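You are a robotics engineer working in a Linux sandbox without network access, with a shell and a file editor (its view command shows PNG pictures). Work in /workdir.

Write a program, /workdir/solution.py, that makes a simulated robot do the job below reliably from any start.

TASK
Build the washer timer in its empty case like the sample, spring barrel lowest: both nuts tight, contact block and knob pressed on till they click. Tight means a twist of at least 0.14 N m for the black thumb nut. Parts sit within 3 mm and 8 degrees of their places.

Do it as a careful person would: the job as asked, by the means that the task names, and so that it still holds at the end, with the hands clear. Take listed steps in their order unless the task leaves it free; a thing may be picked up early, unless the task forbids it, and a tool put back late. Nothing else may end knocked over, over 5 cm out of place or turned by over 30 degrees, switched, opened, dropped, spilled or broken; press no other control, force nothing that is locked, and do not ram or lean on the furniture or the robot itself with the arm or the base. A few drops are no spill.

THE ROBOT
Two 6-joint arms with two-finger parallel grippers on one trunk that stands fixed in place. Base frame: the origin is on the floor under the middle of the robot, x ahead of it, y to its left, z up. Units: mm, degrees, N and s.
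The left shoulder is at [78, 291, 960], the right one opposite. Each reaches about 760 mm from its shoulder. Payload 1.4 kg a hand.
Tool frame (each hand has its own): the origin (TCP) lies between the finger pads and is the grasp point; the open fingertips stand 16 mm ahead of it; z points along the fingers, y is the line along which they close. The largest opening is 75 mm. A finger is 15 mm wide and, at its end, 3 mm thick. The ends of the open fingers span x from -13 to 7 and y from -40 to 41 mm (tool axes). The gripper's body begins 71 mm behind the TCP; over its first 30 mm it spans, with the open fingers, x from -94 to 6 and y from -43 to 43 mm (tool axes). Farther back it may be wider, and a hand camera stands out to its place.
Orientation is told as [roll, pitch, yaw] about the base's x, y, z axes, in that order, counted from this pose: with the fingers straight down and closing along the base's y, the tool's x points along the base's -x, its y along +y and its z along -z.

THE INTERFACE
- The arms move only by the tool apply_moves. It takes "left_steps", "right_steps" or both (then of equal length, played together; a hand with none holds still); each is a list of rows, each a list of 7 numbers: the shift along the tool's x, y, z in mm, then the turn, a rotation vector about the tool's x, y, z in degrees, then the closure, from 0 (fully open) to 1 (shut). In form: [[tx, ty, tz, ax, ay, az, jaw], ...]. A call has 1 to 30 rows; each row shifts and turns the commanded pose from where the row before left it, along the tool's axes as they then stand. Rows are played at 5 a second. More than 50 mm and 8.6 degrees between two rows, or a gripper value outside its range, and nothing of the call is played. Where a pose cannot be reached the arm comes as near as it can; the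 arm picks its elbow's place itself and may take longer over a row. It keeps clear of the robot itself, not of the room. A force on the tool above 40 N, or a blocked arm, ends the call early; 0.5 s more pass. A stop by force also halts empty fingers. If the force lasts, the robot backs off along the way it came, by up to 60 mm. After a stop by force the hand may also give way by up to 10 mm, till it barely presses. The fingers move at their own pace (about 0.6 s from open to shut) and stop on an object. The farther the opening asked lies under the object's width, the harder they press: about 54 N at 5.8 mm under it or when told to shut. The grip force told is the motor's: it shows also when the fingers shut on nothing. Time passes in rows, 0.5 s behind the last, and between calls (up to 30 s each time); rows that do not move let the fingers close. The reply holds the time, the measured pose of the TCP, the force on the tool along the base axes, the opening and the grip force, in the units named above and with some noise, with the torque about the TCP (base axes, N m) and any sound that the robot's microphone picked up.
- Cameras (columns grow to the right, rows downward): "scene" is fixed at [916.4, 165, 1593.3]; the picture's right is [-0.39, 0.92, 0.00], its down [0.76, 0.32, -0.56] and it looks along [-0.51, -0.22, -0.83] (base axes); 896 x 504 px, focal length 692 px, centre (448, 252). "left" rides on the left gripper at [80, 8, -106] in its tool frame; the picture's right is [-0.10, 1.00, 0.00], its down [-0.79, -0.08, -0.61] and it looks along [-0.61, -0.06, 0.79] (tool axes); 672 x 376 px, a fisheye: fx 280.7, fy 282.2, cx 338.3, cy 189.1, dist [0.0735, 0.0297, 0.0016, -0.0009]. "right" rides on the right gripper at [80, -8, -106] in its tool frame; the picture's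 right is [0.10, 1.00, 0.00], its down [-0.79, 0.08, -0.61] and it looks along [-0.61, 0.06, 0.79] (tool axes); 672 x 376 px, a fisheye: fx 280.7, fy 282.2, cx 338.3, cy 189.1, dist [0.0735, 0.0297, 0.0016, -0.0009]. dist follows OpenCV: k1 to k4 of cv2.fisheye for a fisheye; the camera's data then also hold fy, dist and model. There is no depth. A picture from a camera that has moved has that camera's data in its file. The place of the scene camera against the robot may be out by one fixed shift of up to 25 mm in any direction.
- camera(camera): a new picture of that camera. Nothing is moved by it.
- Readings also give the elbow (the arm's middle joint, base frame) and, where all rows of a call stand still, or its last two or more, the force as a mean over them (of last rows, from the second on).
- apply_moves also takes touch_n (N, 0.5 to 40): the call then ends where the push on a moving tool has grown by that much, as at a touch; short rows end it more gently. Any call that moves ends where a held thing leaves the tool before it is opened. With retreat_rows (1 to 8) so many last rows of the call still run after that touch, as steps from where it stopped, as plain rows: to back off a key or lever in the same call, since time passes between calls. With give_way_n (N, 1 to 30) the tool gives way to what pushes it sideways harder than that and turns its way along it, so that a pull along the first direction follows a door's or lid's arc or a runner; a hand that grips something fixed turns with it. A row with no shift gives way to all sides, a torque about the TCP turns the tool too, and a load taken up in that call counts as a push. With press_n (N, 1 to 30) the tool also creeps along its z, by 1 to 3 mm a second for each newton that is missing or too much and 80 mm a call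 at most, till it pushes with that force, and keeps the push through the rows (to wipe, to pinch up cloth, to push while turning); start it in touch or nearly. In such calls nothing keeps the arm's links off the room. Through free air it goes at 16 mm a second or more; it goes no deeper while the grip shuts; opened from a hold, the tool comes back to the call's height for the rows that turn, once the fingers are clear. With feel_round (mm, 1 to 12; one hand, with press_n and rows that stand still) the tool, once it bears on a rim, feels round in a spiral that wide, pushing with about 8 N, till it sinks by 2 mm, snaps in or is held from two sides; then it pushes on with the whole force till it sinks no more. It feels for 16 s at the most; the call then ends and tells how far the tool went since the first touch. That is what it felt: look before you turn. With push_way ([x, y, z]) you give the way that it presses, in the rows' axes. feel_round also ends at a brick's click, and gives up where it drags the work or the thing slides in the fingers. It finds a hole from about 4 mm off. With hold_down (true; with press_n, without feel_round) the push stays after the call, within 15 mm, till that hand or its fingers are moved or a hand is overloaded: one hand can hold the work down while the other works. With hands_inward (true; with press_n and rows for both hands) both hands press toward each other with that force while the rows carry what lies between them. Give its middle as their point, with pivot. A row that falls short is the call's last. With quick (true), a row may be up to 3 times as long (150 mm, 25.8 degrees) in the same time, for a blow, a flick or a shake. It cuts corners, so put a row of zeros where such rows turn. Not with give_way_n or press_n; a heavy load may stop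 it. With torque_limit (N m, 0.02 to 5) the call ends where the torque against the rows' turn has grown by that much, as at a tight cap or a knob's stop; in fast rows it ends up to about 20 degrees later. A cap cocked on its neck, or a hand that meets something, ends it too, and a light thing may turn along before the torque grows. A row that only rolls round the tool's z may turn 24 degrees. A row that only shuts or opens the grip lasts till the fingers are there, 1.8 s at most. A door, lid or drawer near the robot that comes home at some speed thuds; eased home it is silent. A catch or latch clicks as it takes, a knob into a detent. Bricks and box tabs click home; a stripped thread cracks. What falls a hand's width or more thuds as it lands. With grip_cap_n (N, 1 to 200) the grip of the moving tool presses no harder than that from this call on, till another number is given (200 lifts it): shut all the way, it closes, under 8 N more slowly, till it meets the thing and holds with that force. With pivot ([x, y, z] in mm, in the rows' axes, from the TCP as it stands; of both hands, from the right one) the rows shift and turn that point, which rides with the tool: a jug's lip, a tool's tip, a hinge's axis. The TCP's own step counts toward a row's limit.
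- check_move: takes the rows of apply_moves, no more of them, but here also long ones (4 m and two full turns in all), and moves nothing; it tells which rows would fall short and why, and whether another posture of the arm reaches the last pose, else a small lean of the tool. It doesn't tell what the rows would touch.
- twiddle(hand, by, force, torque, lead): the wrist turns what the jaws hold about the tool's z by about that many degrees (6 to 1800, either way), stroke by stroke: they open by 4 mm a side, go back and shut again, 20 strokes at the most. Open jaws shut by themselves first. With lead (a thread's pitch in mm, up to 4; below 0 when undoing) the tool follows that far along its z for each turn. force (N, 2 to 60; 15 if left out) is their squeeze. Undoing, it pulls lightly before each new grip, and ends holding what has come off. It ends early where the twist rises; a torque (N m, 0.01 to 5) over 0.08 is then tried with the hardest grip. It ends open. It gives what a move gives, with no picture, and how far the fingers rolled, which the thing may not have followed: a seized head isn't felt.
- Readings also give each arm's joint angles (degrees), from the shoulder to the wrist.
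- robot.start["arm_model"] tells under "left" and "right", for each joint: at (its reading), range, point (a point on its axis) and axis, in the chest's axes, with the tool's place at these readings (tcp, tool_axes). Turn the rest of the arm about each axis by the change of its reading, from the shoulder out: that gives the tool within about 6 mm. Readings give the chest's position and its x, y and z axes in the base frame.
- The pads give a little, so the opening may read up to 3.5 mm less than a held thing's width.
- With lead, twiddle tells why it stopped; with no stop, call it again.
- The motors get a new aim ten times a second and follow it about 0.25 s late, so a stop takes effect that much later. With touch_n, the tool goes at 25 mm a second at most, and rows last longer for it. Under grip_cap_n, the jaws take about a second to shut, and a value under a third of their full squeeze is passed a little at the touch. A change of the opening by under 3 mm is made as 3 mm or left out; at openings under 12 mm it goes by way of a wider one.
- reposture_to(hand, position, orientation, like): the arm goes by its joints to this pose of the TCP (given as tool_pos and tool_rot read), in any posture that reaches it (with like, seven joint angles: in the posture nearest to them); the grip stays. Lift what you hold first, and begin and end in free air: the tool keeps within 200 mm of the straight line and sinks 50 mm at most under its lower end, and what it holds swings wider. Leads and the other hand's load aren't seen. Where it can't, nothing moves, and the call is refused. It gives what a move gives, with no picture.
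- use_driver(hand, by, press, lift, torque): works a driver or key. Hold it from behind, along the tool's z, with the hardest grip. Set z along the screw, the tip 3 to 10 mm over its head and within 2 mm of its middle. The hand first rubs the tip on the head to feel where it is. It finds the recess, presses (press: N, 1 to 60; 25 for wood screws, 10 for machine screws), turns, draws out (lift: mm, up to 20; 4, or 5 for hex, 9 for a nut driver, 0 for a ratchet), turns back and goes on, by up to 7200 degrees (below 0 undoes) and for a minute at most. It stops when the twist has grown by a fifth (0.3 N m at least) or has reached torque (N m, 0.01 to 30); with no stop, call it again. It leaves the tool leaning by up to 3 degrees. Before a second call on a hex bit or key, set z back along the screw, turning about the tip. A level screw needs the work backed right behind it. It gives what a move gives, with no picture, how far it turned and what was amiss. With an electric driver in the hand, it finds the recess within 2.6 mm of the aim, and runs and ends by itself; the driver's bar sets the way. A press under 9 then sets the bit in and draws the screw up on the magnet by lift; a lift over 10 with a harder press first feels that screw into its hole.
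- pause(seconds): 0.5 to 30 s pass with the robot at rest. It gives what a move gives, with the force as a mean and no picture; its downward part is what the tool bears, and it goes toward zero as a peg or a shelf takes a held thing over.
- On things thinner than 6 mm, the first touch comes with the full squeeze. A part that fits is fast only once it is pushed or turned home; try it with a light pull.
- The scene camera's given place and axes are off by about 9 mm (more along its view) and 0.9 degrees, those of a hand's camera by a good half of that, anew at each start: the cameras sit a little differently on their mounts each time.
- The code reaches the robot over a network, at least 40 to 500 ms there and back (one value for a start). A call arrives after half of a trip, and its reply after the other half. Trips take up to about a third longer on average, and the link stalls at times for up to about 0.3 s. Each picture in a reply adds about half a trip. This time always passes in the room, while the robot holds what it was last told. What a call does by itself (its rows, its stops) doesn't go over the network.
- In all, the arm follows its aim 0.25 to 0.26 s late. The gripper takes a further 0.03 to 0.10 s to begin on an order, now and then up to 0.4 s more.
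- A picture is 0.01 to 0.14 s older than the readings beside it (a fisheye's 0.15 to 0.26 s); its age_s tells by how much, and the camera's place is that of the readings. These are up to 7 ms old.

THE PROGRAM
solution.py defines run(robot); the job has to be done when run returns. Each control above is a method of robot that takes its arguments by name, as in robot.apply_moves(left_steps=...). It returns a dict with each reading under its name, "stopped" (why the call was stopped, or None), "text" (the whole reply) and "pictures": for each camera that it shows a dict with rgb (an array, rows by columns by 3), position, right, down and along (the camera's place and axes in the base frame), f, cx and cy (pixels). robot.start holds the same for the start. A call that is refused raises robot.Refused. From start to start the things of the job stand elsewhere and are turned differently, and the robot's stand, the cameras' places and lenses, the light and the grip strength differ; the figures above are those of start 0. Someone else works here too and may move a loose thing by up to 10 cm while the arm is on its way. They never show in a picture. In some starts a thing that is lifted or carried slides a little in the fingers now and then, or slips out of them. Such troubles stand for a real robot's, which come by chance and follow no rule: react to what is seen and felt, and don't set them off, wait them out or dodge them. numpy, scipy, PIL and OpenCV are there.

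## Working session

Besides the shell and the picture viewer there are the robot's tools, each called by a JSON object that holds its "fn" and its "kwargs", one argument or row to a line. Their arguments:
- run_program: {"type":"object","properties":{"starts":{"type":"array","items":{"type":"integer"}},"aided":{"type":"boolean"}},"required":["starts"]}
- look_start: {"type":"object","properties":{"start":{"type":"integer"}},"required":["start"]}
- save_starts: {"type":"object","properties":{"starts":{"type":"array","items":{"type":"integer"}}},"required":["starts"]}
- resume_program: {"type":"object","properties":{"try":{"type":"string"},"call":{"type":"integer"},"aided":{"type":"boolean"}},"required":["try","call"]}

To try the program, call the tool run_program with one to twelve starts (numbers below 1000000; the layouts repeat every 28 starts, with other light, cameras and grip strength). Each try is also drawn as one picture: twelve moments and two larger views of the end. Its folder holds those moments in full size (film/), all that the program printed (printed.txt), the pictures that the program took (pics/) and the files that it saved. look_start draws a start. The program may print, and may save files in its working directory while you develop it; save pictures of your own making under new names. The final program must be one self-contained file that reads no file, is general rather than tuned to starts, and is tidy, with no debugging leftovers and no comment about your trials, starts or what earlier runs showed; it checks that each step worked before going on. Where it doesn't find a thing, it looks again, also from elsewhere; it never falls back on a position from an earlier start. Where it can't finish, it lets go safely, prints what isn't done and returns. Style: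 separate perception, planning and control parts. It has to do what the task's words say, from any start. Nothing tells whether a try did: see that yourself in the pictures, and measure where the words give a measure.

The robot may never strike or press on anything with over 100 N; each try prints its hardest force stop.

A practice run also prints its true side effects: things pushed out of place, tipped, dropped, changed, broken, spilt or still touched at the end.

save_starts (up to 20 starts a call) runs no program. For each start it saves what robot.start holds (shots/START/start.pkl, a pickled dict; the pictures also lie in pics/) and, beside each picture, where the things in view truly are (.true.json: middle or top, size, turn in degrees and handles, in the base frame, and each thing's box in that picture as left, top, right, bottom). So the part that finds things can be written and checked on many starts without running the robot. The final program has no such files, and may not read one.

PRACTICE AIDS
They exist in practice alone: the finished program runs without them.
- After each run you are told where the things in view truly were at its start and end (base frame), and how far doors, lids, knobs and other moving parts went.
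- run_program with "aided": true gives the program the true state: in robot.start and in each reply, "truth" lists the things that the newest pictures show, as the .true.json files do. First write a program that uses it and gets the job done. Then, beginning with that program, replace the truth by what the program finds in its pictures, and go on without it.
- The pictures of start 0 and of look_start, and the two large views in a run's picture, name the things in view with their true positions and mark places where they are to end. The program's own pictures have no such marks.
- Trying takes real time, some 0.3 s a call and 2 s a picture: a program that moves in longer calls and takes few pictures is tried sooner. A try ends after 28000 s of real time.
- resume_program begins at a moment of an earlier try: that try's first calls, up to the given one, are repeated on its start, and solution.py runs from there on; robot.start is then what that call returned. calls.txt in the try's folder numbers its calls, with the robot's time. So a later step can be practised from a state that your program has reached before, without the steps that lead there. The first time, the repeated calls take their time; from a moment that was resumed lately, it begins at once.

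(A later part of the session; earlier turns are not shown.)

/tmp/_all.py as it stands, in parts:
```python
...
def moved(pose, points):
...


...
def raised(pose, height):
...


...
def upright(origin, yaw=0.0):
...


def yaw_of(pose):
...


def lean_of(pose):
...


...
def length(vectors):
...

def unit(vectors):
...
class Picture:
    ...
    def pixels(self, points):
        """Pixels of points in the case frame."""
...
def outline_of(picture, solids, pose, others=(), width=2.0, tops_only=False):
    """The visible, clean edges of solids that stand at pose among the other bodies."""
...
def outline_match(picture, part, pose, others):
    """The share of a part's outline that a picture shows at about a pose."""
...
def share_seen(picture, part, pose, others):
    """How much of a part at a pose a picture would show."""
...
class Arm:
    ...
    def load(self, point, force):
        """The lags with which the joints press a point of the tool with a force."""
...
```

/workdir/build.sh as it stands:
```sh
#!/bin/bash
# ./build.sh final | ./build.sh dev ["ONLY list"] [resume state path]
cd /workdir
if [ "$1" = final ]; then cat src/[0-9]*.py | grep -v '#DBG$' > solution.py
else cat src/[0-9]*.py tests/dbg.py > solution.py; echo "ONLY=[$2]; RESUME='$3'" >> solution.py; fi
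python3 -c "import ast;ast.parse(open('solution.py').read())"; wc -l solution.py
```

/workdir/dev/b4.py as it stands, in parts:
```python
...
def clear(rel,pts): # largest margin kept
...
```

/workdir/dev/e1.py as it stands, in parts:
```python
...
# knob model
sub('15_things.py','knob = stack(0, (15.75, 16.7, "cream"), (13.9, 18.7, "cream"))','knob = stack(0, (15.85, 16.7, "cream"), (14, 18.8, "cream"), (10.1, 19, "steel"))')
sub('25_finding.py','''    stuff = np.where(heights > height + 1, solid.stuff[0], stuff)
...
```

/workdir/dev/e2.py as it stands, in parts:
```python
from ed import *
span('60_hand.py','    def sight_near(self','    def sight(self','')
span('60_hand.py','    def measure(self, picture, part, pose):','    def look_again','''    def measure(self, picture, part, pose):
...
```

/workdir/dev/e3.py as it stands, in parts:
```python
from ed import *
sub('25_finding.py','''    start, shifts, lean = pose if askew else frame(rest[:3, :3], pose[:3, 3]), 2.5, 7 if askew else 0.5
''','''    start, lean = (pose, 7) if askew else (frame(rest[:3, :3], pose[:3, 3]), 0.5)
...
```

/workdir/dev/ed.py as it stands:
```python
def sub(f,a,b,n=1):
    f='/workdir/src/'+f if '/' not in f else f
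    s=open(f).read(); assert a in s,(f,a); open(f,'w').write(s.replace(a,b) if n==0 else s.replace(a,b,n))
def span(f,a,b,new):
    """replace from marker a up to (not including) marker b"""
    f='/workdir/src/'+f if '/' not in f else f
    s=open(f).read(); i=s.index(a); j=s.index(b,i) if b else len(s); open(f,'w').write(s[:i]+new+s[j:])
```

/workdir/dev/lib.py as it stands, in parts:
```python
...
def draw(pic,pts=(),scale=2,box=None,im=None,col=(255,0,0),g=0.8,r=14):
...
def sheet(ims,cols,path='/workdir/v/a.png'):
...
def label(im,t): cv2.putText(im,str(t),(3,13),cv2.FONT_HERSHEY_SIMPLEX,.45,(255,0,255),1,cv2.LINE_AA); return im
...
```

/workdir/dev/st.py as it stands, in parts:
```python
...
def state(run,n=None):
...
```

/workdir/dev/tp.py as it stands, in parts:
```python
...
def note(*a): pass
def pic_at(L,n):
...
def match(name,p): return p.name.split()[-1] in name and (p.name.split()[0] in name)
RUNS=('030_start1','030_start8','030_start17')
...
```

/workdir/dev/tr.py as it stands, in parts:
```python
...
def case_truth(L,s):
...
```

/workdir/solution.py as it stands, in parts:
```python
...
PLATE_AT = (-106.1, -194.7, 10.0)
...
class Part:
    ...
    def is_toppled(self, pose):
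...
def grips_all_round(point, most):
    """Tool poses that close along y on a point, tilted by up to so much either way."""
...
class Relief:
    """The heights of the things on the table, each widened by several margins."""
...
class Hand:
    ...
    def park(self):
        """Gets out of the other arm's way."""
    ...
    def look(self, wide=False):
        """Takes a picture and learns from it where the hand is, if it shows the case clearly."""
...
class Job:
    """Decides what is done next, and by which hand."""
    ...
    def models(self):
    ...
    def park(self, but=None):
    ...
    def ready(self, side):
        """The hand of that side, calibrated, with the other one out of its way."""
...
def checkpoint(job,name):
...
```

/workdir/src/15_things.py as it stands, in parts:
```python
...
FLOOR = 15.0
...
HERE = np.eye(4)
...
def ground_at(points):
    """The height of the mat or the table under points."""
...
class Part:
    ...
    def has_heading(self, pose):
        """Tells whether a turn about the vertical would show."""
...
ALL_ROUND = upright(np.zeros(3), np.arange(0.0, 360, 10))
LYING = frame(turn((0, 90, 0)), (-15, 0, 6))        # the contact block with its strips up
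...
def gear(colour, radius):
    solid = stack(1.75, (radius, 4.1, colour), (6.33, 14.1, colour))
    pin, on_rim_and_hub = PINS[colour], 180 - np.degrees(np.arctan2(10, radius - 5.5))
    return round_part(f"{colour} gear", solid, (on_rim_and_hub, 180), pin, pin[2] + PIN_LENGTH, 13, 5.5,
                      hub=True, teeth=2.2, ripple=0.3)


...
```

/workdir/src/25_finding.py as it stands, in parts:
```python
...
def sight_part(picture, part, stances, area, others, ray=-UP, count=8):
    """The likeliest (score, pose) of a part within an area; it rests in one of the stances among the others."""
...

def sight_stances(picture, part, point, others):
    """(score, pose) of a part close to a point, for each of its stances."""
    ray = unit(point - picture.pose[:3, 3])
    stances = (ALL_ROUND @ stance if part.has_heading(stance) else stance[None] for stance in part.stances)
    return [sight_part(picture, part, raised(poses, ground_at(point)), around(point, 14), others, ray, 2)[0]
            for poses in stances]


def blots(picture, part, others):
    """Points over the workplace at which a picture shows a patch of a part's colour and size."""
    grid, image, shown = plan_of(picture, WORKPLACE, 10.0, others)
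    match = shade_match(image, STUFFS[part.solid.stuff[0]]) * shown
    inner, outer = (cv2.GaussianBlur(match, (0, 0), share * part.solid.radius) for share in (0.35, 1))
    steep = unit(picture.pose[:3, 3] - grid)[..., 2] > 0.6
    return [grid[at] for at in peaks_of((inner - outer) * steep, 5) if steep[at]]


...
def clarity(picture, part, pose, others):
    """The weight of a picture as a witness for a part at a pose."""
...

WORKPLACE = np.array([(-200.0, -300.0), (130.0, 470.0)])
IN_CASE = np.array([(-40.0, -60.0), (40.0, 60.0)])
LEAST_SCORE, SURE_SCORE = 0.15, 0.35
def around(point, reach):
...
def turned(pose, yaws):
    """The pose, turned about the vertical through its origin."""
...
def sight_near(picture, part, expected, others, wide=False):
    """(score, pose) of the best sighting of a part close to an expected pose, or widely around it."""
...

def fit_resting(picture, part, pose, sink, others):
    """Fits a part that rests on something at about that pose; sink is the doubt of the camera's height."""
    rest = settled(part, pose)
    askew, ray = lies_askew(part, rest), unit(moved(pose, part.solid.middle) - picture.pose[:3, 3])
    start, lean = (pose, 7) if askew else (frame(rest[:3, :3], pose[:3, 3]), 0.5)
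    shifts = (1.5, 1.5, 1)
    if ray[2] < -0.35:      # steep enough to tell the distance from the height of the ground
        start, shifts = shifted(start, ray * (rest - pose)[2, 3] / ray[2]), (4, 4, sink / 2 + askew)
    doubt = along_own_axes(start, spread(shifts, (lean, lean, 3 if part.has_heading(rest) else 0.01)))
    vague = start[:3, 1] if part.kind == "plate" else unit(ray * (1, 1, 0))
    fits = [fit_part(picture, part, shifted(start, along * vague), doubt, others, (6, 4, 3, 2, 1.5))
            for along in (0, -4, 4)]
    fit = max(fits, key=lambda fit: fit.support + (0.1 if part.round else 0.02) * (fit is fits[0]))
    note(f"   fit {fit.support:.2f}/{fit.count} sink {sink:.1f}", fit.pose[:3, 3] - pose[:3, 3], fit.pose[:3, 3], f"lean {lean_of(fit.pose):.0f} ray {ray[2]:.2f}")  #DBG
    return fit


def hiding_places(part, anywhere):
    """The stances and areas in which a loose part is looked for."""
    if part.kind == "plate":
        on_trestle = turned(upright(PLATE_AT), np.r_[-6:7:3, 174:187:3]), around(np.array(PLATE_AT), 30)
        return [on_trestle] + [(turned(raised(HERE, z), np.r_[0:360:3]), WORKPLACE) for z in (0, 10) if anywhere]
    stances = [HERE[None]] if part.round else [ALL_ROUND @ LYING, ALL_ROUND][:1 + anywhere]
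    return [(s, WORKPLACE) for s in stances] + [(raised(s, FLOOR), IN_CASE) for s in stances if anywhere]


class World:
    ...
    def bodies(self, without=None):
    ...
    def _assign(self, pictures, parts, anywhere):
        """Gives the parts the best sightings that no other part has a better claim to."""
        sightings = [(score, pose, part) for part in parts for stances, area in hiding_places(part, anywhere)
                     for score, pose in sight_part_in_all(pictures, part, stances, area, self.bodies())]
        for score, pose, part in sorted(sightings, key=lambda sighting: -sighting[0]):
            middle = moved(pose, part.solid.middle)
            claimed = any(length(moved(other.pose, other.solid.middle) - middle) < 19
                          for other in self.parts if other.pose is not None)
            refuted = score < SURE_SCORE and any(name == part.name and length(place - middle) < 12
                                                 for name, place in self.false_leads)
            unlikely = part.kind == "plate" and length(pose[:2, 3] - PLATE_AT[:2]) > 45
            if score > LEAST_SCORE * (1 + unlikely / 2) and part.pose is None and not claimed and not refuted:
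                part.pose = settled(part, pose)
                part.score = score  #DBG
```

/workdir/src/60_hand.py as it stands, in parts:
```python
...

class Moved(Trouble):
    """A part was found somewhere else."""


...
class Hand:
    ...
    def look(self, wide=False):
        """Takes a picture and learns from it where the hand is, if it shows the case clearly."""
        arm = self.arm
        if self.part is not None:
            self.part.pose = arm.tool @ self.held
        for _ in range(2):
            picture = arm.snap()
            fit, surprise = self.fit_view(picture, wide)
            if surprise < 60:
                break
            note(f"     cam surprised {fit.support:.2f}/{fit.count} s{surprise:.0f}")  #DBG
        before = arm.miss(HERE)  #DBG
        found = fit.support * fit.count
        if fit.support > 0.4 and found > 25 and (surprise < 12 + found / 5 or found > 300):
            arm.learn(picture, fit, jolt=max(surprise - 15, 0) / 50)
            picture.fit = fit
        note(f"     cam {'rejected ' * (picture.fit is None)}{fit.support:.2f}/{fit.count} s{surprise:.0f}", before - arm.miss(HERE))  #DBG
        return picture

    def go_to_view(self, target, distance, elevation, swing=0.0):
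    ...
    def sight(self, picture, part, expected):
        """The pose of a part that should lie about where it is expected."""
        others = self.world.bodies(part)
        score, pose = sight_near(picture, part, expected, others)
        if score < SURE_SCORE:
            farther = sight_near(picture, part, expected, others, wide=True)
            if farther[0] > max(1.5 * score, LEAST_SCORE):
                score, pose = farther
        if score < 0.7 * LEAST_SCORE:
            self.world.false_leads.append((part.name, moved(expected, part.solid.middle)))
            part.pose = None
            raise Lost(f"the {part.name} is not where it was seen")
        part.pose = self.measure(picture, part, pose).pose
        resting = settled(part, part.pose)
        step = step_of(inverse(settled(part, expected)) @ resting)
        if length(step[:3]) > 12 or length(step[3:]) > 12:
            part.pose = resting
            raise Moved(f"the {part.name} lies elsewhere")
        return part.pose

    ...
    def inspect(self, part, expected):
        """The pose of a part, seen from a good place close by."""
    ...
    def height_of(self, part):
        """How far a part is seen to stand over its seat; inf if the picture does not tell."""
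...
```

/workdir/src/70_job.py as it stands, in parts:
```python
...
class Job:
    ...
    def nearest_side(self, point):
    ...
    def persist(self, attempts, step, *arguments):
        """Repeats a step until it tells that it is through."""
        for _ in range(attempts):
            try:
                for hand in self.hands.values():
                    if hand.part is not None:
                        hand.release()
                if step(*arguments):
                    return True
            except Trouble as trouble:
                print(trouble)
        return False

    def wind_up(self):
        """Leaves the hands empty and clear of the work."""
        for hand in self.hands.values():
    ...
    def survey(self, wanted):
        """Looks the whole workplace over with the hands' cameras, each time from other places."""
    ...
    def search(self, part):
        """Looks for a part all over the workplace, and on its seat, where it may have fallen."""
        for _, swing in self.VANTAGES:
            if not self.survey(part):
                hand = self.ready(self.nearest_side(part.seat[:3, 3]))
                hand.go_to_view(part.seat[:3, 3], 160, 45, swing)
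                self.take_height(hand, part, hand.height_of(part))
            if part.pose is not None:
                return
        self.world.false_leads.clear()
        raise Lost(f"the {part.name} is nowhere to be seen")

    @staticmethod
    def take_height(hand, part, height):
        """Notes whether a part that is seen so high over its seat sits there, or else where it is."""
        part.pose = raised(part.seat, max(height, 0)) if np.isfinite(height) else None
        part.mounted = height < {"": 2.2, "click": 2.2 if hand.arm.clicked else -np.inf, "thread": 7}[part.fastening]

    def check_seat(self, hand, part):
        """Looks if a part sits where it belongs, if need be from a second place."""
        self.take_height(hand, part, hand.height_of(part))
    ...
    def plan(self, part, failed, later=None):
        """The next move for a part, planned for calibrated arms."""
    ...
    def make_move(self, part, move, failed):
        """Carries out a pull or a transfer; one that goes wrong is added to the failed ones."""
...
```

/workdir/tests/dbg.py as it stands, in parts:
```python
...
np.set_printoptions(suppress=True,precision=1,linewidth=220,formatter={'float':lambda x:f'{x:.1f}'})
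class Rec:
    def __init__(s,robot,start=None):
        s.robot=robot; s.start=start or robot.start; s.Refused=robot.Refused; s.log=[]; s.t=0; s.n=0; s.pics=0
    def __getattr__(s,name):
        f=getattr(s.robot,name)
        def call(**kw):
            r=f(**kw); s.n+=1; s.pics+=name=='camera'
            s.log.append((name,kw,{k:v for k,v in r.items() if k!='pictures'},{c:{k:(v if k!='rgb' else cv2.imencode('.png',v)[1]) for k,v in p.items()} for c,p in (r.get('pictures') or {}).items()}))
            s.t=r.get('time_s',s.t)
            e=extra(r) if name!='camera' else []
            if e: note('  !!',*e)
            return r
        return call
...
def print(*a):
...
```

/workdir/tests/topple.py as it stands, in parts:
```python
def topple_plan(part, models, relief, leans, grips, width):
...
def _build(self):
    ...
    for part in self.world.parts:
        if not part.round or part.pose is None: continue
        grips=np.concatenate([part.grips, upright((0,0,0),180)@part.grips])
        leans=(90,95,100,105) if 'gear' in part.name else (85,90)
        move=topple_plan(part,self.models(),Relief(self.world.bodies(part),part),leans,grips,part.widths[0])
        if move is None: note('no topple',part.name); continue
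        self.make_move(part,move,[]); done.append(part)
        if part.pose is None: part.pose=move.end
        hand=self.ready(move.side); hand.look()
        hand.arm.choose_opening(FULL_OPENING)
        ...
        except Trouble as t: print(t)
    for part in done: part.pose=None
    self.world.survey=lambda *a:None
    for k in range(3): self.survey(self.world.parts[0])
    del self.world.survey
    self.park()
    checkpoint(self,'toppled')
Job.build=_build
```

```bash
cd /workdir/dev; python - <<'E'
import pickle,numpy as np
o=pickle.load(open('/tmp/tp3a.pkl','rb'))+pickle.load(open('/tmp/tp3b.pkl','rb')); print(len(o))
rows=[]
for run,n,cur,tilt,sc,ray,r,leans in o:
    k=int(np.abs(np.array(leans)-tilt).argmin()); other=max(x for j,x in enumerate(r) if j!=k)
    rows.append((min(other-1.15*sc-0.05,other-0.2),run,n,cur,tilt,sc,round(ray,2),np.round(r,2)))
for r in sorted(rows,key=lambda r:-r[0])[:20]: print(round(r[0],2),*r[1:])
E
```

```text
490
0.42 026_start61 114 brass gear 0 0.0 0.72 [0.8  0.03 0.62]
0.33 026_start63 222 blue gear 0 0.11 0.99 [0.73 0.32 0.53]
0.32 026_start63 155 blue gear 0 0.0 1.0 [0.73 0.24 0.52]
0.24 026_start63 254 blue gear 0 0.21 0.98 [0.67 0.37 0.53]
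0.21 026_start63 123 blue gear 0 0.11 1.0 [0.68 0.36 0.41]
0.2 026_start63 286 blue gear 0 0.17 0.97 [0.77 0.44 0.35]
0.17 027_start82 353 thumb nut 0 0.01 0.97 [0.43 0.16 0.37]
0.17 029_start98 101 blue gear 0 0.0 0.68 [0.64 0.08 0.37]
0.09 027_start91 94 yellow gear 0 0.0 0.61 [0.67 0.09 0.29]
0.08 029_start98 103 blue gear 0 0.0 0.63 [0.61 0.1  0.28]
0.03 029_start98 201 contact block 90 0.04 0.98 [0.61 0.1  0.23]
-0.03 026_start60 97 white gear 11 0.16 0.65 [0.23 0.   0.21]
-0.04 027_start68 482 thumb nut 17 0.2 0.8 [0.22 0.24 0.18]
-0.04 029_start103 153 switch cam 0 0.0 0.64 [0.49 0.16]
-0.04 027_start68 503 thumb nut 17 0.16 0.83 [0.21 0.19 0.19]
-0.04 026_start62 55 white gear 0 0.09 0.61 [0.28 0.1  0.16]
-0.05 029_start98 308 thumb nut 180 0.03 0.58 [0.15 0.15 0.24]
-0.07 027_start68 495 thumb nut 17 0.2 0.84 [0.24 0.21 0.15]
-0.07 026_start60 65 white gear 10 0.18 0.64 [0.48 0.13 0.19]
-0.07 029_start98 956 thumb nut 180 0.13 0.54 [0.13 0.08 0.22]
```

```bash
cd /workdir/dev; python - <<'E'
from ed import *
span('25_finding.py','def sight_stances(','def blots(','''def sight_stances(picture, part, pose, others):
    """(score, pose) of a part close to a pose, for each of its stances."""
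    point, sightings = moved(pose, part.solid.middle), []
    for stance in part.stances:
        yaws = yaw_of(pose) - yaw_of(stance) + np.arange(0, 360, 10 if part.has_heading(stance) else 360)
        poses, ray = raised(turned(stance, yaws), ground_at(point)), unit(point - picture.pose[:3, 3])
        sightings.append(sight_part(picture, part, poses, around(point, 16), others, ray, 2)[0])
    return sightings


''')
sub('25_finding.py','''WORKPLACE = np.array(''','''def sight_toppled(pictures, part, others):
    """(score, pose) of a part in each of its stances, wherever the pictures show a blot of its colour."""
    places, rated = [], []
    for point in (point for picture in pictures for point in blots(picture, part, others)):
        if all(length(point - place) > 12 for place in places):
            places.append(point)
    for pose in upright(np.reshape(places, (-1, 3)) * (1, 1, 0)):
        weights = np.array([clarity(picture, part, pose, others) for picture in pictures])
        clearest = [k for k in np.argsort(-weights)[:2] if weights[k] > 0.1]
        for sightings in zip(*(sight_stances(pictures[k], part, pose, others) for k in clearest)):
            rated.append((np.average([score for score, _ in sightings], weights=weights[clearest]), sightings[0][1]))
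    return rated


WORKPLACE = np.array(''')
sub('25_finding.py','''def fit_resting(''','''def sight_again(picture, part, expected, others):
    """(score, pose) of a part that is expected at a pose; it may have tipped over or been moved."""
    best = sight_near(picture, part, expected, others)
    if part.kind != "plate" and moved(expected, part.corners)[:, 2].min() < 7:
        tipped = max(sight_stances(picture, part, expected, others), key=lambda sighting: sighting[0])
        note(f"   stance {tipped[0]:.2f} lean {lean_of(tipped[1]):.0f}")  #DBG
        best = tipped if tipped[0] > max(1.15 * best[0] + 0.05, 0.2) else best
    if best[0] < SURE_SCORE:
        farther = sight_near(picture, part, expected, others, wide=True)
        best = farther if farther[0] > max(1.5 * best[0], LEAST_SCORE) else best
    return best


def fit_resting(''')
span('60_hand.py','        others = self.world.bodies(part)\n        score, pose = sight_near(picture, part, expected, others)','        if score < 0.7 * LEAST_SCORE:','''        score, pose = sight_again(picture, part, expected, self.world.bodies(part))
''')
sub('25_finding.py','''    stances = [HERE[None]] if part.round else [ALL_ROUND @ LYING, ALL_ROUND][:1 + anywhere]
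    return [(s, WORKPLACE) for s in stances] + [(raised(s, FLOOR), IN_CASE) for s in stances if anywhere]
''','''    stances = [HERE[None]] if part.round else [ALL_ROUND @ LYING, ALL_ROUND]
    return [(stances[0], WORKPLACE)] + [(raised(poses, FLOOR), IN_CASE) for poses in stances if anywhere]
''')
sub('25_finding.py','''        for score, pose, part in sorted(sightings, key''','''        sightings += [(score, pose, part) for part in parts if anywhere and part.kind != "plate"
                      for score, pose in sight_toppled(pictures, part, self.bodies())]
        for score, pose, part in sorted(sightings, key''')
E
grep -n "sight_near" ../src/*.py; cat > tp4.py <<'E'
exec(open('tp.py').read().split("if __name__=='__main__':\n  for run")[0])
for run in RUNS:
    L=load(run); S=case_truth(L,int(run.split('start')[1])); job=state(run); W=job.world
    ns=sorted(L['shots'])[-21:]; T={}
    for n in ns:
        for t in L['log'][L['shots'][n]['at']][2].get('truth',[]):
            c=moved(S,t['centre'])
            if c[2]<26 and t.get('tilt',0)>45 and abs(c[1]+197)>70: T[t['name'],tuple(np.round(c[:2]/10))]=(c,t['tilt'])
    pics=[pic_at(L,n) for n in ns[:14]]
    for (name,_),(c,tilt) in T.items():
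        p=[p for p in W.parts if match(name,p) and p.round]
        if not p: continue
        p=p[0]; o=[]
        for k in (0,7):
            t0=time.time(); r=sight_toppled(pics[k:k+7],p,W.bodies(p))
            good=[(s,lean_of(q)) for s,q in r if length((moved(q,p.solid.middle)-c)[:2])<12]; bad=[(s,*q[:2,3]) for s,q in r if length((moved(q,p.solid.middle)-c)[:2])>=12]
            o.append('%.2f/%3.0f'%max(good,default=(0,0))+' bad %.2f (%.0f,%.0f)'%max(bad,default=(0,0,0))+f' {time.time()-t0:.0f}s;')
        print(run,name,c.round(),tilt,*o,flush=True)
E
timeout 570 python tp4.py
```

```text
../src/25_finding.py:302:def sight_near(picture, part, expected, others, wide=False):
../src/25_finding.py:314:    best = sight_near(picture, part, expected, others)
../src/25_finding.py:320:        farther = sight_near(picture, part, expected, others, wide=True)
../src/60_hand.py:168:        score, found = sight_near(picture, part, settled(part, pose), others)
030_start1 white gear [-62. 167.   8.] 129 0.31/131 bad 0.22 (18,161) 11s; 0.27/131 bad 0.21 (-43,249) 11s;
030_start1 blue gear [-151. -101.    8.] 144 0.61/143 bad 0.06 (85,249) 12s; 0.58/143 bad 0.06 (101,181) 12s;
030_start1 brass gear [-137.   75.    5.] 180 0.81/180 bad 0.15 (-24,-112) 15s; 0.78/180 bad 0.19 (-172,-159) 13s;
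030_start1 switch cam [-139.   35.   13.] 90 0.42/ 90 bad 0.17 (56,313) 9s; 0.62/ 90 bad 0.18 (76,92) 8s;
030_start1 black thumb nut [-138.  172.   10.] 90 0.20/ 90 bad 0.13 (40,133) 8s; 0.21/ 90 bad 0.15 (88,-32) 10s;
030_start1 black thumb nut [ 37. 138.  11.] 124 0.13/ 90 bad 0.20 (-138,165) 8s; 0.15/ 90 bad 0.21 (-138,165) 9s;
030_start1 timer knob [-41. 251.  16.] 90 0.16/ 90 bad 0.15 (8,151) 9s; 0.33/ 90 bad 0.17 (-46,316) 10s;
030_start8 spring barrel [-136.   33.   19.] 90 0.09/ 90 bad 0.09 (-42,380) 12s; 0.12/ 90 bad 0.15 (-170,309) 13s;
030_start8 white gear [-132.  243.    8.] 130 0.23/131 bad 0.18 (30,344) 10s; 0.37/131 bad 0.15 (-110,473) 10s;
030_start8 yellow gear [-138.  112.    8.] 140 0.52/139 bad 0.08 (-117,-78) 10s; 0.81/139 bad 0.08 (-116,-78) 8s;
030_start8 blue gear [-42. 248.   9.] 142 0.48/143 bad 0.07 (86,207) 10s; 0.76/143 bad 0.08 (90,215) 10s;
030_start8 brass gear [ -4. 124.  22.] 90 0.00/  0 bad 0.15 (-170,34) 12s; 0.33/ 90 bad 0.15 (-166,-163) 15s;
030_start8 black thumb nut [ 28. 191.  10.] 90 0.34/ 90 bad 0.10 (-187,-86) 7s; 0.40/ 90 bad 0.14 (-43,-295) 9s;
030_start17 white gear [-76. 117.   8.] 130 0.27/131 bad 0.19 (-105,-59) 10s; 0.41/131 bad 0.26 (-107,-58) 10s;
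030_start17 yellow gear [ -3. 243.   7.] 180 0.76/180 bad 0.02 (-38,69) 9s; 0.82/180 bad 0.07 (64,264) 9s;
030_start17 blue gear [-56. 282.   8.] 134 0.41/143 bad 0.05 (109,247) 12s; 0.49/143 bad 0.07 (88,286) 12s;
030_start17 brass gear [-136.  -28.   22.] 90 0.15/ 90 bad 0.14 (-171,-197) 13s; 0.34/ 90 bad 0.22 (-178,-89) 10s;
030_start17 switch cam [-136.  199.   13.] 90 0.00/  0 bad 0.16 (1,437) 8s; 0.65/ 90 bad 0.18 (144,445) 7s;
030_start17 black thumb nut [-139.   53.   10.] 92 0.20/ 90 bad 0.15 (-67,0) 10s; 0.43/ 90 bad 0.26 (-67,-1) 8s;
030_start17 timer knob [-98. 180.  16.] 88 0.37/ 90 bad 0.27 (-101,-61) 11s; 0.59/ 90 bad 0.28 (-100,-61) 12s;
```

```bash
cd /workdir/dev; python - <<'E'
from ed import *
sub('25_finding.py','''            unlikely = part.kind == "plate" and length(pose[:2, 3] - PLATE_AT[:2]) > 45
            if score > LEAST_SCORE * (1 + unlikely / 2) and part.pose is None and not claimed and not refuted:''',
'''            off_trestle = part.kind == "plate" and length(pose[:2, 3] - PLATE_AT[:2]) > 45
            least = LEAST_SCORE * (1 + 0.5 * off_trestle + 0.3 * part.is_toppled(pose))
            if score > least and part.pose is None and not claimed and not refuted:''')
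f='/workdir/tests/topple.py'
sub(f,'''        move=topple_plan(part,self.models(),Relief(self.world.bodies(part),part),leans,grips,part.widths[0])
''','''        width=part.widths[0]
        if 'barrel' in part.name: grips,width=grips_all_round((0,0,5.5),50),37.6
        move=topple_plan(part,self.models(),Relief(self.world.bodies(part),part),leans,grips,width)
''')
span(f,"        hand=self.ready(move.side); hand.look()","Job.build=",'''    for part in done: part.pose=None
    self.park()
    checkpoint(self,'toppled')
    _build0(self)
_build0=Job.build
''')
E
cd /workdir; ./build.sh dev; cat tests/topple.py >> solution.py
```

```text
2647 solution.py
```

{"fn": "run_program", "kwargs": {
  "starts": [1,8,17,4],
  "aided": true
}}

```text
start 1: the program ran to its end; ended at 3849 s after 1076 calls; force stops 0; side effects: none; picture: runs/031_start1/film.png
truly, at the start (base frame, mm): spring barrel middle [449.0, 131.0, 746.0], turned 7.0 degrees; white gear middle [398.0, 96.0, 745.0], turned -29.0 degrees; yellow gear middle [444.0, -8.0, 745.0], turned -17.0 degrees; blue gear middle [304.0, 176.0, 744.0], turned 146.0 degrees; brass gear middle [288.0, 257.0, 740.0], turned -79.0 degrees; switch cam middle [333.0, 45.0, 742.0], turned 12.0 degrees; timer top plate middle [616.0, -211.0, 750.0], turned -45.0 degrees; contact block middle [514.0, -64.0, 744.0], turned 54.0 degrees; black thumb nut middle [267.0, 98.0, 744.0], turned -73.0 degrees; black thumb nut middle [575.0, -106.0, 744.0], turned -170.0 degrees; timer knob middle [398.0, 173.0, 747.0], turned -31.0 degrees; fan cord middle [572.0, 309.0, 742.0]; fan plug middle [514.0, 507.0, 769.0], turned -55.0 degrees; soldering gun plug middle [207.0, 526.0, 773.0], turned -54.0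 degrees; power strip switch middle [233.0, 544.0, 765.0], turned to 12.0 degrees (shut -12.0, open 12.0); socket block middle [514.0, 507.0, 747.0], turned -55.0 degrees
truly, at the end (base frame, mm): spring barrel middle [317.0, 99.0, 757.0], turned -15.0 degrees; white gear middle [388.0, 79.0, 746.0], turned -105.0 degrees; yellow gear middle [391.0, -26.0, 745.0], turned -125.0 degrees; blue gear middle [517.0, -176.0, 746.0], turned 30.0 degrees; brass gear middle [288.0, 257.0, 740.0], turned -79.0 degrees; switch cam middle [362.0, -8.0, 751.0], turned 75.0 degrees; timer top plate middle [616.0, -211.0, 750.0], turned -45.0 degrees; contact block middle [514.0, -64.0, 744.0], turned 54.0 degrees; black thumb nut middle [345.0, 151.0, 748.0], turned 167.0 degrees; black thumb nut middle [471.0, 125.0, 744.0], turned -112.0 degrees; timer knob middle [391.0, 138.0, 754.0], turned -45.0 degrees; soldering gun plug middle [207.0, 526.0, 773.0], turned -54.0 degrees; soldering gun cord middle [247.0, 571.0, 758.0]; power strip middle [271.0, 573.0, 748.0], turned -54.0 degrees; red analogue probe middle [387.0, 647.0, 784.0], turned -116.0 degrees; black analogue probe middle [335.0, 730.0, 784.0], turned 167.0 degrees
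truly, parts that move: power strip switch turns from -12 (shut) to 12 (open) degrees: 12 at the start, 12 to 12 on the way, 12 at the end
153 the fingers do not get round the brass gear
293 the spring barrel is nowhere to be seen
353 the spring barrel is nowhere to be seen
413 the spring barrel is nowhere to be seen
473 the spring barrel is nowhere to be seen
533 the spring barrel is nowhere to be seen
593 the spring barrel is nowhere to be seen
655 the spring barrel is nowhere to be seen
715 the spring barrel is nowhere to be seen
775 the spring barrel is nowhere to be seen
835 the spring barrel is nowhere to be seen
895 the spring barrel is nowhere to be seen
955 the spring barrel is nowhere to be seen
1015 the spring barrel is nowhere to be seen
1075 the spring barrel is nowhere to be seen
1076 not done: spring barrel, white gear, yellow gear, blue gear, brass gear, switch cam, contact block, top plate, thumb nut, thumb nut, knob

start 8: the program ran to its end; ended at 3770 s after 1060 calls; force stops 0; side effects: none; picture: runs/031_start8/film.png
truly, at the start (base frame, mm): spring barrel middle [285.0, 53.0, 743.0], turned -148.0 degrees; white gear middle [300.0, -183.0, 745.0], turned 106.0 degrees; yellow gear middle [465.0, -319.0, 745.0], turned -88.0 degrees; blue gear middle [354.0, -41.0, 745.0], turned 92.0 degrees; brass gear middle [386.0, -170.0, 743.0], turned 123.0 degrees; switch cam middle [375.0, 52.0, 739.0], turned 178.0 degrees; timer top plate middle [286.0, -485.0, 750.0], turned -90.0 degrees; contact block middle [273.0, -369.0, 744.0], turned 131.0 degrees; black thumb nut middle [238.0, -455.0, 744.0], turned -111.0 degrees; black thumb nut middle [398.0, -388.0, 744.0], turned -170.0 degrees; timer knob middle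 [318.0, -307.0, 747.0], turned -158.0 degrees; block battery middle [559.0, -340.0, 744.0], turned 100.0 degrees; block battery middle [559.0, -280.0, 744.0], turned 80.0 degrees; fan cord middle [623.0, -87.0, 742.0]; dusting brush middle [589.0, -468.0, 741.0], turned -10.0 degrees
truly, at the end (base frame, mm): spring barrel middle [298.0, -116.0, 757.0], turned -150.0 degrees; white gear middle [260.0, -37.0, 746.0], turned 56.0 degrees; yellow gear middle [256.0, -308.0, 754.0], turned -4.0 degrees; blue gear middle [383.0, -38.0, 747.0], turned -112.0 degrees; brass gear middle [317.0, -63.0, 760.0], turned -30.0 degrees; switch cam middle [432.0, -107.0, 751.0], turned 30.0 degrees; timer top plate middle [286.0, -485.0, 750.0], turned -90.0 degrees; contact block middle [273.0, -369.0, 744.0], turned 131.0 degrees; black thumb nut middle [401.0, -161.0, 748.0], turned 120.0 degrees; black thumb nut middle [398.0, -388.0, 744.0], turned -170.0 degrees; timer knob middle [318.0, -307.0, 747.0], turned -158.0 degrees
truly, parts that move: power strip switch turns from -12 (shut) to 12 (open) degrees: 12 at the start, 12 to 12 on the way, 12 at the end
252 the spring barrel is nowhere to be seen
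314 the spring barrel is nowhere to be seen
376 the spring barrel is nowhere to be seen
438 the spring barrel is nowhere to be seen
500 the spring barrel is nowhere to be seen
562 the spring barrel is nowhere to be seen
624 the spring barrel is nowhere to be seen
686 the spring barrel is nowhere to be seen
748 the spring barrel is nowhere to be seen
810 the spring barrel is nowhere to be seen
872 the spring barrel is nowhere to be seen
934 the spring barrel is nowhere to be seen
996 the spring barrel is nowhere to be seen
1059 the spring barrel is nowhere to be seen
1060 not done: spring barrel, white gear, yellow gear, blue gear, brass gear, switch cam, contact block, top plate, thumb nut, thumb nut, knob

start 17: the program ran to its end; ended at 3676 s after 1061 calls; force stops 0; side effects: none; picture: runs/031_start17/film.png
truly, at the start (base frame, mm): spring barrel middle [388.0, -156.0, 746.0], turned 52.0 degrees; white gear middle [453.0, 14.0, 745.0], turned 160.0 degrees; yellow gear middle [488.0, 306.0, 742.0], turned 91.0 degrees; blue gear middle [403.0, 106.0, 745.0], turned -22.0 degrees; brass gear middle [514.0, 66.0, 743.0], turned 90.0 degrees; switch cam middle [366.0, 193.0, 742.0], turned 38.0 degrees; timer top plate middle [386.0, -285.0, 750.0], turned -90.0 degrees; contact block middle [558.0, 171.0, 744.0], turned -121.0 degrees; black thumb nut middle [399.0, -75.0, 744.0], turned 106.0 degrees; black thumb nut middle [386.0, -2.0, 744.0], turned 87.0 degrees; timer knob middle [447.0, 251.0, 744.0], turned 129.0 degrees; soldering gun plug middle [618.0, 525.0, 773.0], turned -99.0 degrees; block battery middle [658.0, -140.0, 744.0], turned 100.0 degrees; block battery middle [659.0, -80.0, 744.0], turned 80.0 degrees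; power strip switch middle [650.0, 520.0, 765.0], turned to 12.0 degrees (shut -12.0, open 12.0)
truly, at the end (base frame, mm): spring barrel middle [412.0, 173.0, 757.0], turned -29.0 degrees; white gear middle [346.0, 33.0, 746.0], turned -142.0 degrees; yellow gear middle [489.0, 170.0, 754.0], turned -30.0 degrees; blue gear middle [337.0, -101.0, 746.0], turned 18.0 degrees; brass gear middle [443.0, 60.0, 743.0], turned -48.0 degrees; switch cam middle [356.0, 109.0, 751.0], turned -120.0 degrees; timer top plate middle [386.0, -285.0, 750.0], turned -90.0 degrees; contact block middle [558.0, 171.0, 744.0], turned -121.0 degrees; black thumb nut middle [356.0, 160.0, 748.0], turned 171.0 degrees; black thumb nut middle [355.0, -33.0, 748.0], turned -118.0 degrees; timer knob middle [384.0, -162.0, 754.0], turned 30.0 degrees
truly, parts that move: power strip switch turns from -12 (shut) to 12 (open) degrees: 12 at the start, 12 to 12 on the way, 12 at the end
280 the spring barrel is nowhere to be seen
340 the spring barrel is nowhere to be seen
400 the spring barrel is nowhere to be seen
460 the spring barrel is nowhere to be seen
520 the spring barrel is nowhere to be seen
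580 the spring barrel is nowhere to be seen
640 the spring barrel is nowhere to be seen
700 the spring barrel is nowhere to be seen
760 the spring barrel is nowhere to be seen
820 the spring barrel is nowhere to be seen
880 the spring barrel is nowhere to be seen
940 the spring barrel is nowhere to be seen
1000 the spring barrel is nowhere to be seen
1060 the spring barrel is nowhere to be seen
1061 not done: spring barrel, white gear, yellow gear, blue gear, brass gear, switch cam, contact block, top plate, thumb nut, thumb nut, knob

start 4: the program ran to its end; ended at 3960 s after 1051 calls; force stops 0; side effects: none; picture: runs/031_start4/film.png
truly, at the start (base frame, mm): spring barrel middle [388.0, 239.0, 746.0], turned -118.0 degrees; white gear middle [370.0, 305.0, 744.0], turned -122.0 degrees; yellow gear middle [524.0, 6.0, 745.0], turned 68.0 degrees; blue gear middle [375.0, 379.0, 742.0], turned -136.0 degrees; brass gear middle [501.0, 222.0, 743.0], turned 178.0 degrees; switch cam middle [297.0, 285.0, 739.0], turned -111.0 degrees; timer top plate middle [651.0, -105.0, 750.0], turned -45.0 degrees; contact block middle [423.0, 175.0, 744.0], turned 105.0 degrees; black thumb nut middle [414.0, 83.0, 744.0], turned 37.0 degrees; black thumb nut middle [649.0, 29.0, 744.0], turned 30.0 degrees; timer knob middle [483.0, 98.0, 747.0], turned 166.0 degrees; fan cord middle [608.0, 414.0, 742.0]; block battery middle [699.0, 232.0, 744.0], turned 125.0 degrees
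truly, at the end (base frame, mm): spring barrel middle [444.0, 267.0, 757.0], turned -105.0 degrees; white gear middle [308.0, 183.0, 746.0], turned -175.0 degrees; yellow gear middle [376.0, 257.0, 754.0], turned 13.0 degrees; blue gear middle [382.0, 146.0, 745.0], turned 60.0 degrees; brass gear middle [483.0, 183.0, 760.0], turned -14.0 degrees; switch cam middle [474.0, 22.0, 751.0], turned -165.0 degrees; timer top plate middle [653.0, -106.0, 750.0], turned -46.0 degrees; contact block middle [426.0, 177.0, 744.0], turned 104.0 degrees; black thumb nut middle [388.0, 97.0, 744.0], turned 37.0 degrees; black thumb nut middle [424.0, 72.0, 748.0], turned -44.0 degrees; timer knob middle [531.0, 7.0, 754.0], turned 16.0 degrees; soldering gun cord middle [283.0, 677.0, 758.0]
truly, parts that move: power strip switch turns from -12 (shut) to 12 (open) degrees: 12 at the start, 12 to 12 on the way, 12 at the end
168 the thumb nut is not where it was seen
270 the spring barrel is nowhere to be seen
330 the spring barrel is nowhere to be seen
390 the spring barrel is nowhere to be seen
450 the spring barrel is nowhere to be seen
510 the spring barrel is nowhere to be seen
570 the spring barrel is nowhere to be seen
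630 the spring barrel is nowhere to be seen
690 the spring barrel is nowhere to be seen
750 the spring barrel is nowhere to be seen
810 the spring barrel is nowhere to be seen
870 the spring barrel is nowhere to be seen
930 the spring barrel is nowhere to be seen
990 the spring barrel is nowhere to be seen
1050 the spring barrel is nowhere to be seen
1051 not done: spring barrel, white gear, yellow gear, blue gear, brass gear, switch cam, contact block, top plate, thumb nut, thumb nut, knob
```

```bash
cd /workdir/dev; cat > tp5.py <<'E'
exec(open('tp.py').read().split("if __name__=='__main__':\n  for run")[0])
ims=[]
for run in ('031_start1','031_start8','031_start17','031_start4'):
    L=load(run); S=case_truth(L,int(run.split('start')[1])); job=state(run); W=job.world; p=W.parts[0]
    n0=max(int(f.split('_')[-1][:-4]) for f in glob.glob(f'/workdir/runs/{run}/state_*')); k=0
    for n in sorted(L['shots']):
        ts=[t for t in L['log'][L['shots'][n]['at']][2].get('truth',[]) if 'barrel' in t['name'] and t.get('tilt',0)>45]
        if n<n0 or not ts: continue
        c=moved(S,ts[0]['centre']); pic=pic_at(L,n); ray=unit(pic.pose[:3,3]-c); others=W.bodies(p)
        if ray[2]>0.7 and share_seen(pic,p,upright(c*(1,1,0)),others)>0.9 and length(pic.pose[:3,3]-c)<290:
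            s,q=sight_stances(pic,p,upright(c*(1,1,0)),others)[1]
            u=pic.pixels(c); box=(u[0]-45,u[1]-45,u[0]+45,u[1]+45)
            o=outline_of(pic,[p.solid],q,others)
            ims.append(label(draw(pic,pic.pixels(moved(q,o.points))[::3],4,box,r=10),f'{n} {s:.2f} sup {outline_match(pic,p,q,others):.2f}')); k+=1
            print(run,n,pic.image[int(u[1]),int(u[0])])
            if k==4: break
sheet(ims,4)
E
python tp5.py
```

```text
031_start1 239 [1. 1. 1.]
031_start1 241 [0.92 0.94 0.94]
031_start1 257 [0.93 0.96 0.96]
031_start1 259 [0.25 0.31 0.27]
031_start8 202 [0.87 0.88 0.89]
031_start8 222 [0.91 0.91 0.93]
031_start8 224 [0.37 0.38 0.41]
031_start8 226 [0.77 0.78 0.79]
031_start17 224 [0.42 0.43 0.4 ]
031_start17 226 [0.69 0.71 0.72]
031_start17 228 [0.84 0.86 0.86]
031_start17 246 [0.94 0.96 0.95]
031_start4 214 [0.48 0.46 0.39]
031_start4 216 [0.21 0.2  0.18]
031_start4 236 [0.46 0.45 0.42]
031_start4 254 [0.55 0.53 0.51]
```

View /workdir/v/a.png

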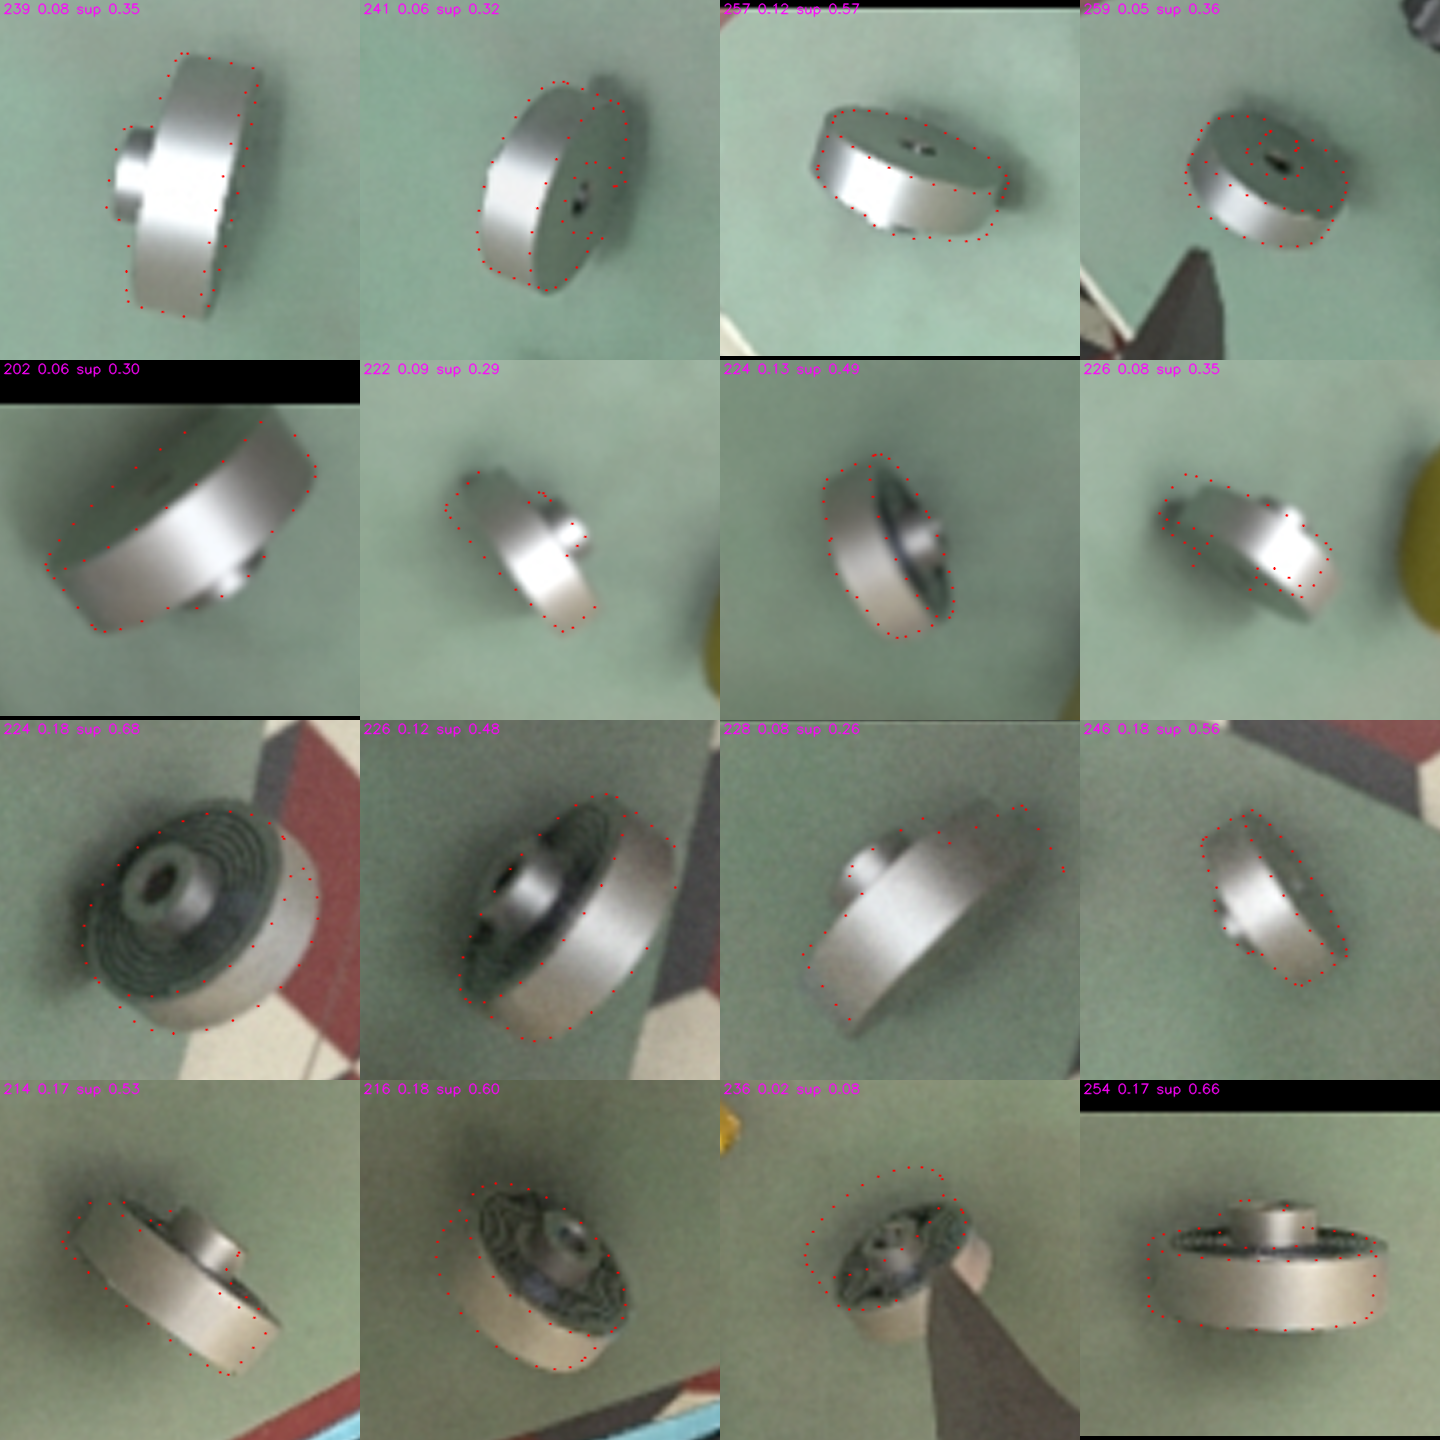

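```bash
cd /workdir/dev; python - <<'E'
from ed import *
sub('15_things.py','solid, (on_rim_and_hub, 180), pin,','solid, (90, on_rim_and_hub, 180), pin,')
sub('60_hand.py','''class Moved(Trouble):''','''class Gone(Trouble):
    """A part cannot be found."""


class Moved(Trouble):''')
span('70_job.py','        for _, swing in self.VANTAGES:\n            if not self.survey(part):','    @staticmethod','''        for _ in range(2):
            for _, swing in self.VANTAGES:
                if not self.survey(part):
                    hand = self.ready(self.nearest_side(part.seat[:3, 3]))
                    hand.go_to_view(part.seat[:3, 3], 160, 45, swing)
                    self.take_height(hand, part, hand.height_of(part))
                if part.pose is not None:
                    return
            self.world.false_leads.clear()
        raise Gone(f"the {part.name} is nowhere to be seen")

''')
sub('70_job.py','''            except Trouble as trouble:
                print(trouble)
        return False
''','''            except Trouble as trouble:
                print(trouble)
                if isinstance(trouble, Gone):
                    break
        return False
''')
f='/workdir/tests/dbg.py'
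sub(f,'''            r=f(**kw); s.n+=1;''','''            if time.time()-T0>LIMIT: raise RuntimeError('dev time limit')
            r=f(**kw); s.n+=1;''')
sub(f,'class Rec:','T0=time.time(); LIMIT=3600\nclass Rec:')
f='/workdir/tests/topple.py'
sub(f,"if not part.round or part.pose is None: continue","if not part.round or part.pose is None or 'barrel' in part.name: continue")
sub(f,'''    _build0(self)
_build0=Job.build
''','''    def right(part,failed):
        if part.pose is None: self.search(part)
        if not part.is_toppled(part.pose):
            hand=self.ready(self.nearest_side(part.pose[:3,3])); hand.inspect(part,part.pose)
            return True
        self.make_move(part,self.plan(part,failed),failed)
    for part in done:
        note('RIGHT',part.name,self.persist(8,right,part,[]))
LIMIT=2100
''')
E
cd /workdir; ./build.sh dev; cat tests/topple.py >> solution.py
```

```text
2656 solution.py
```

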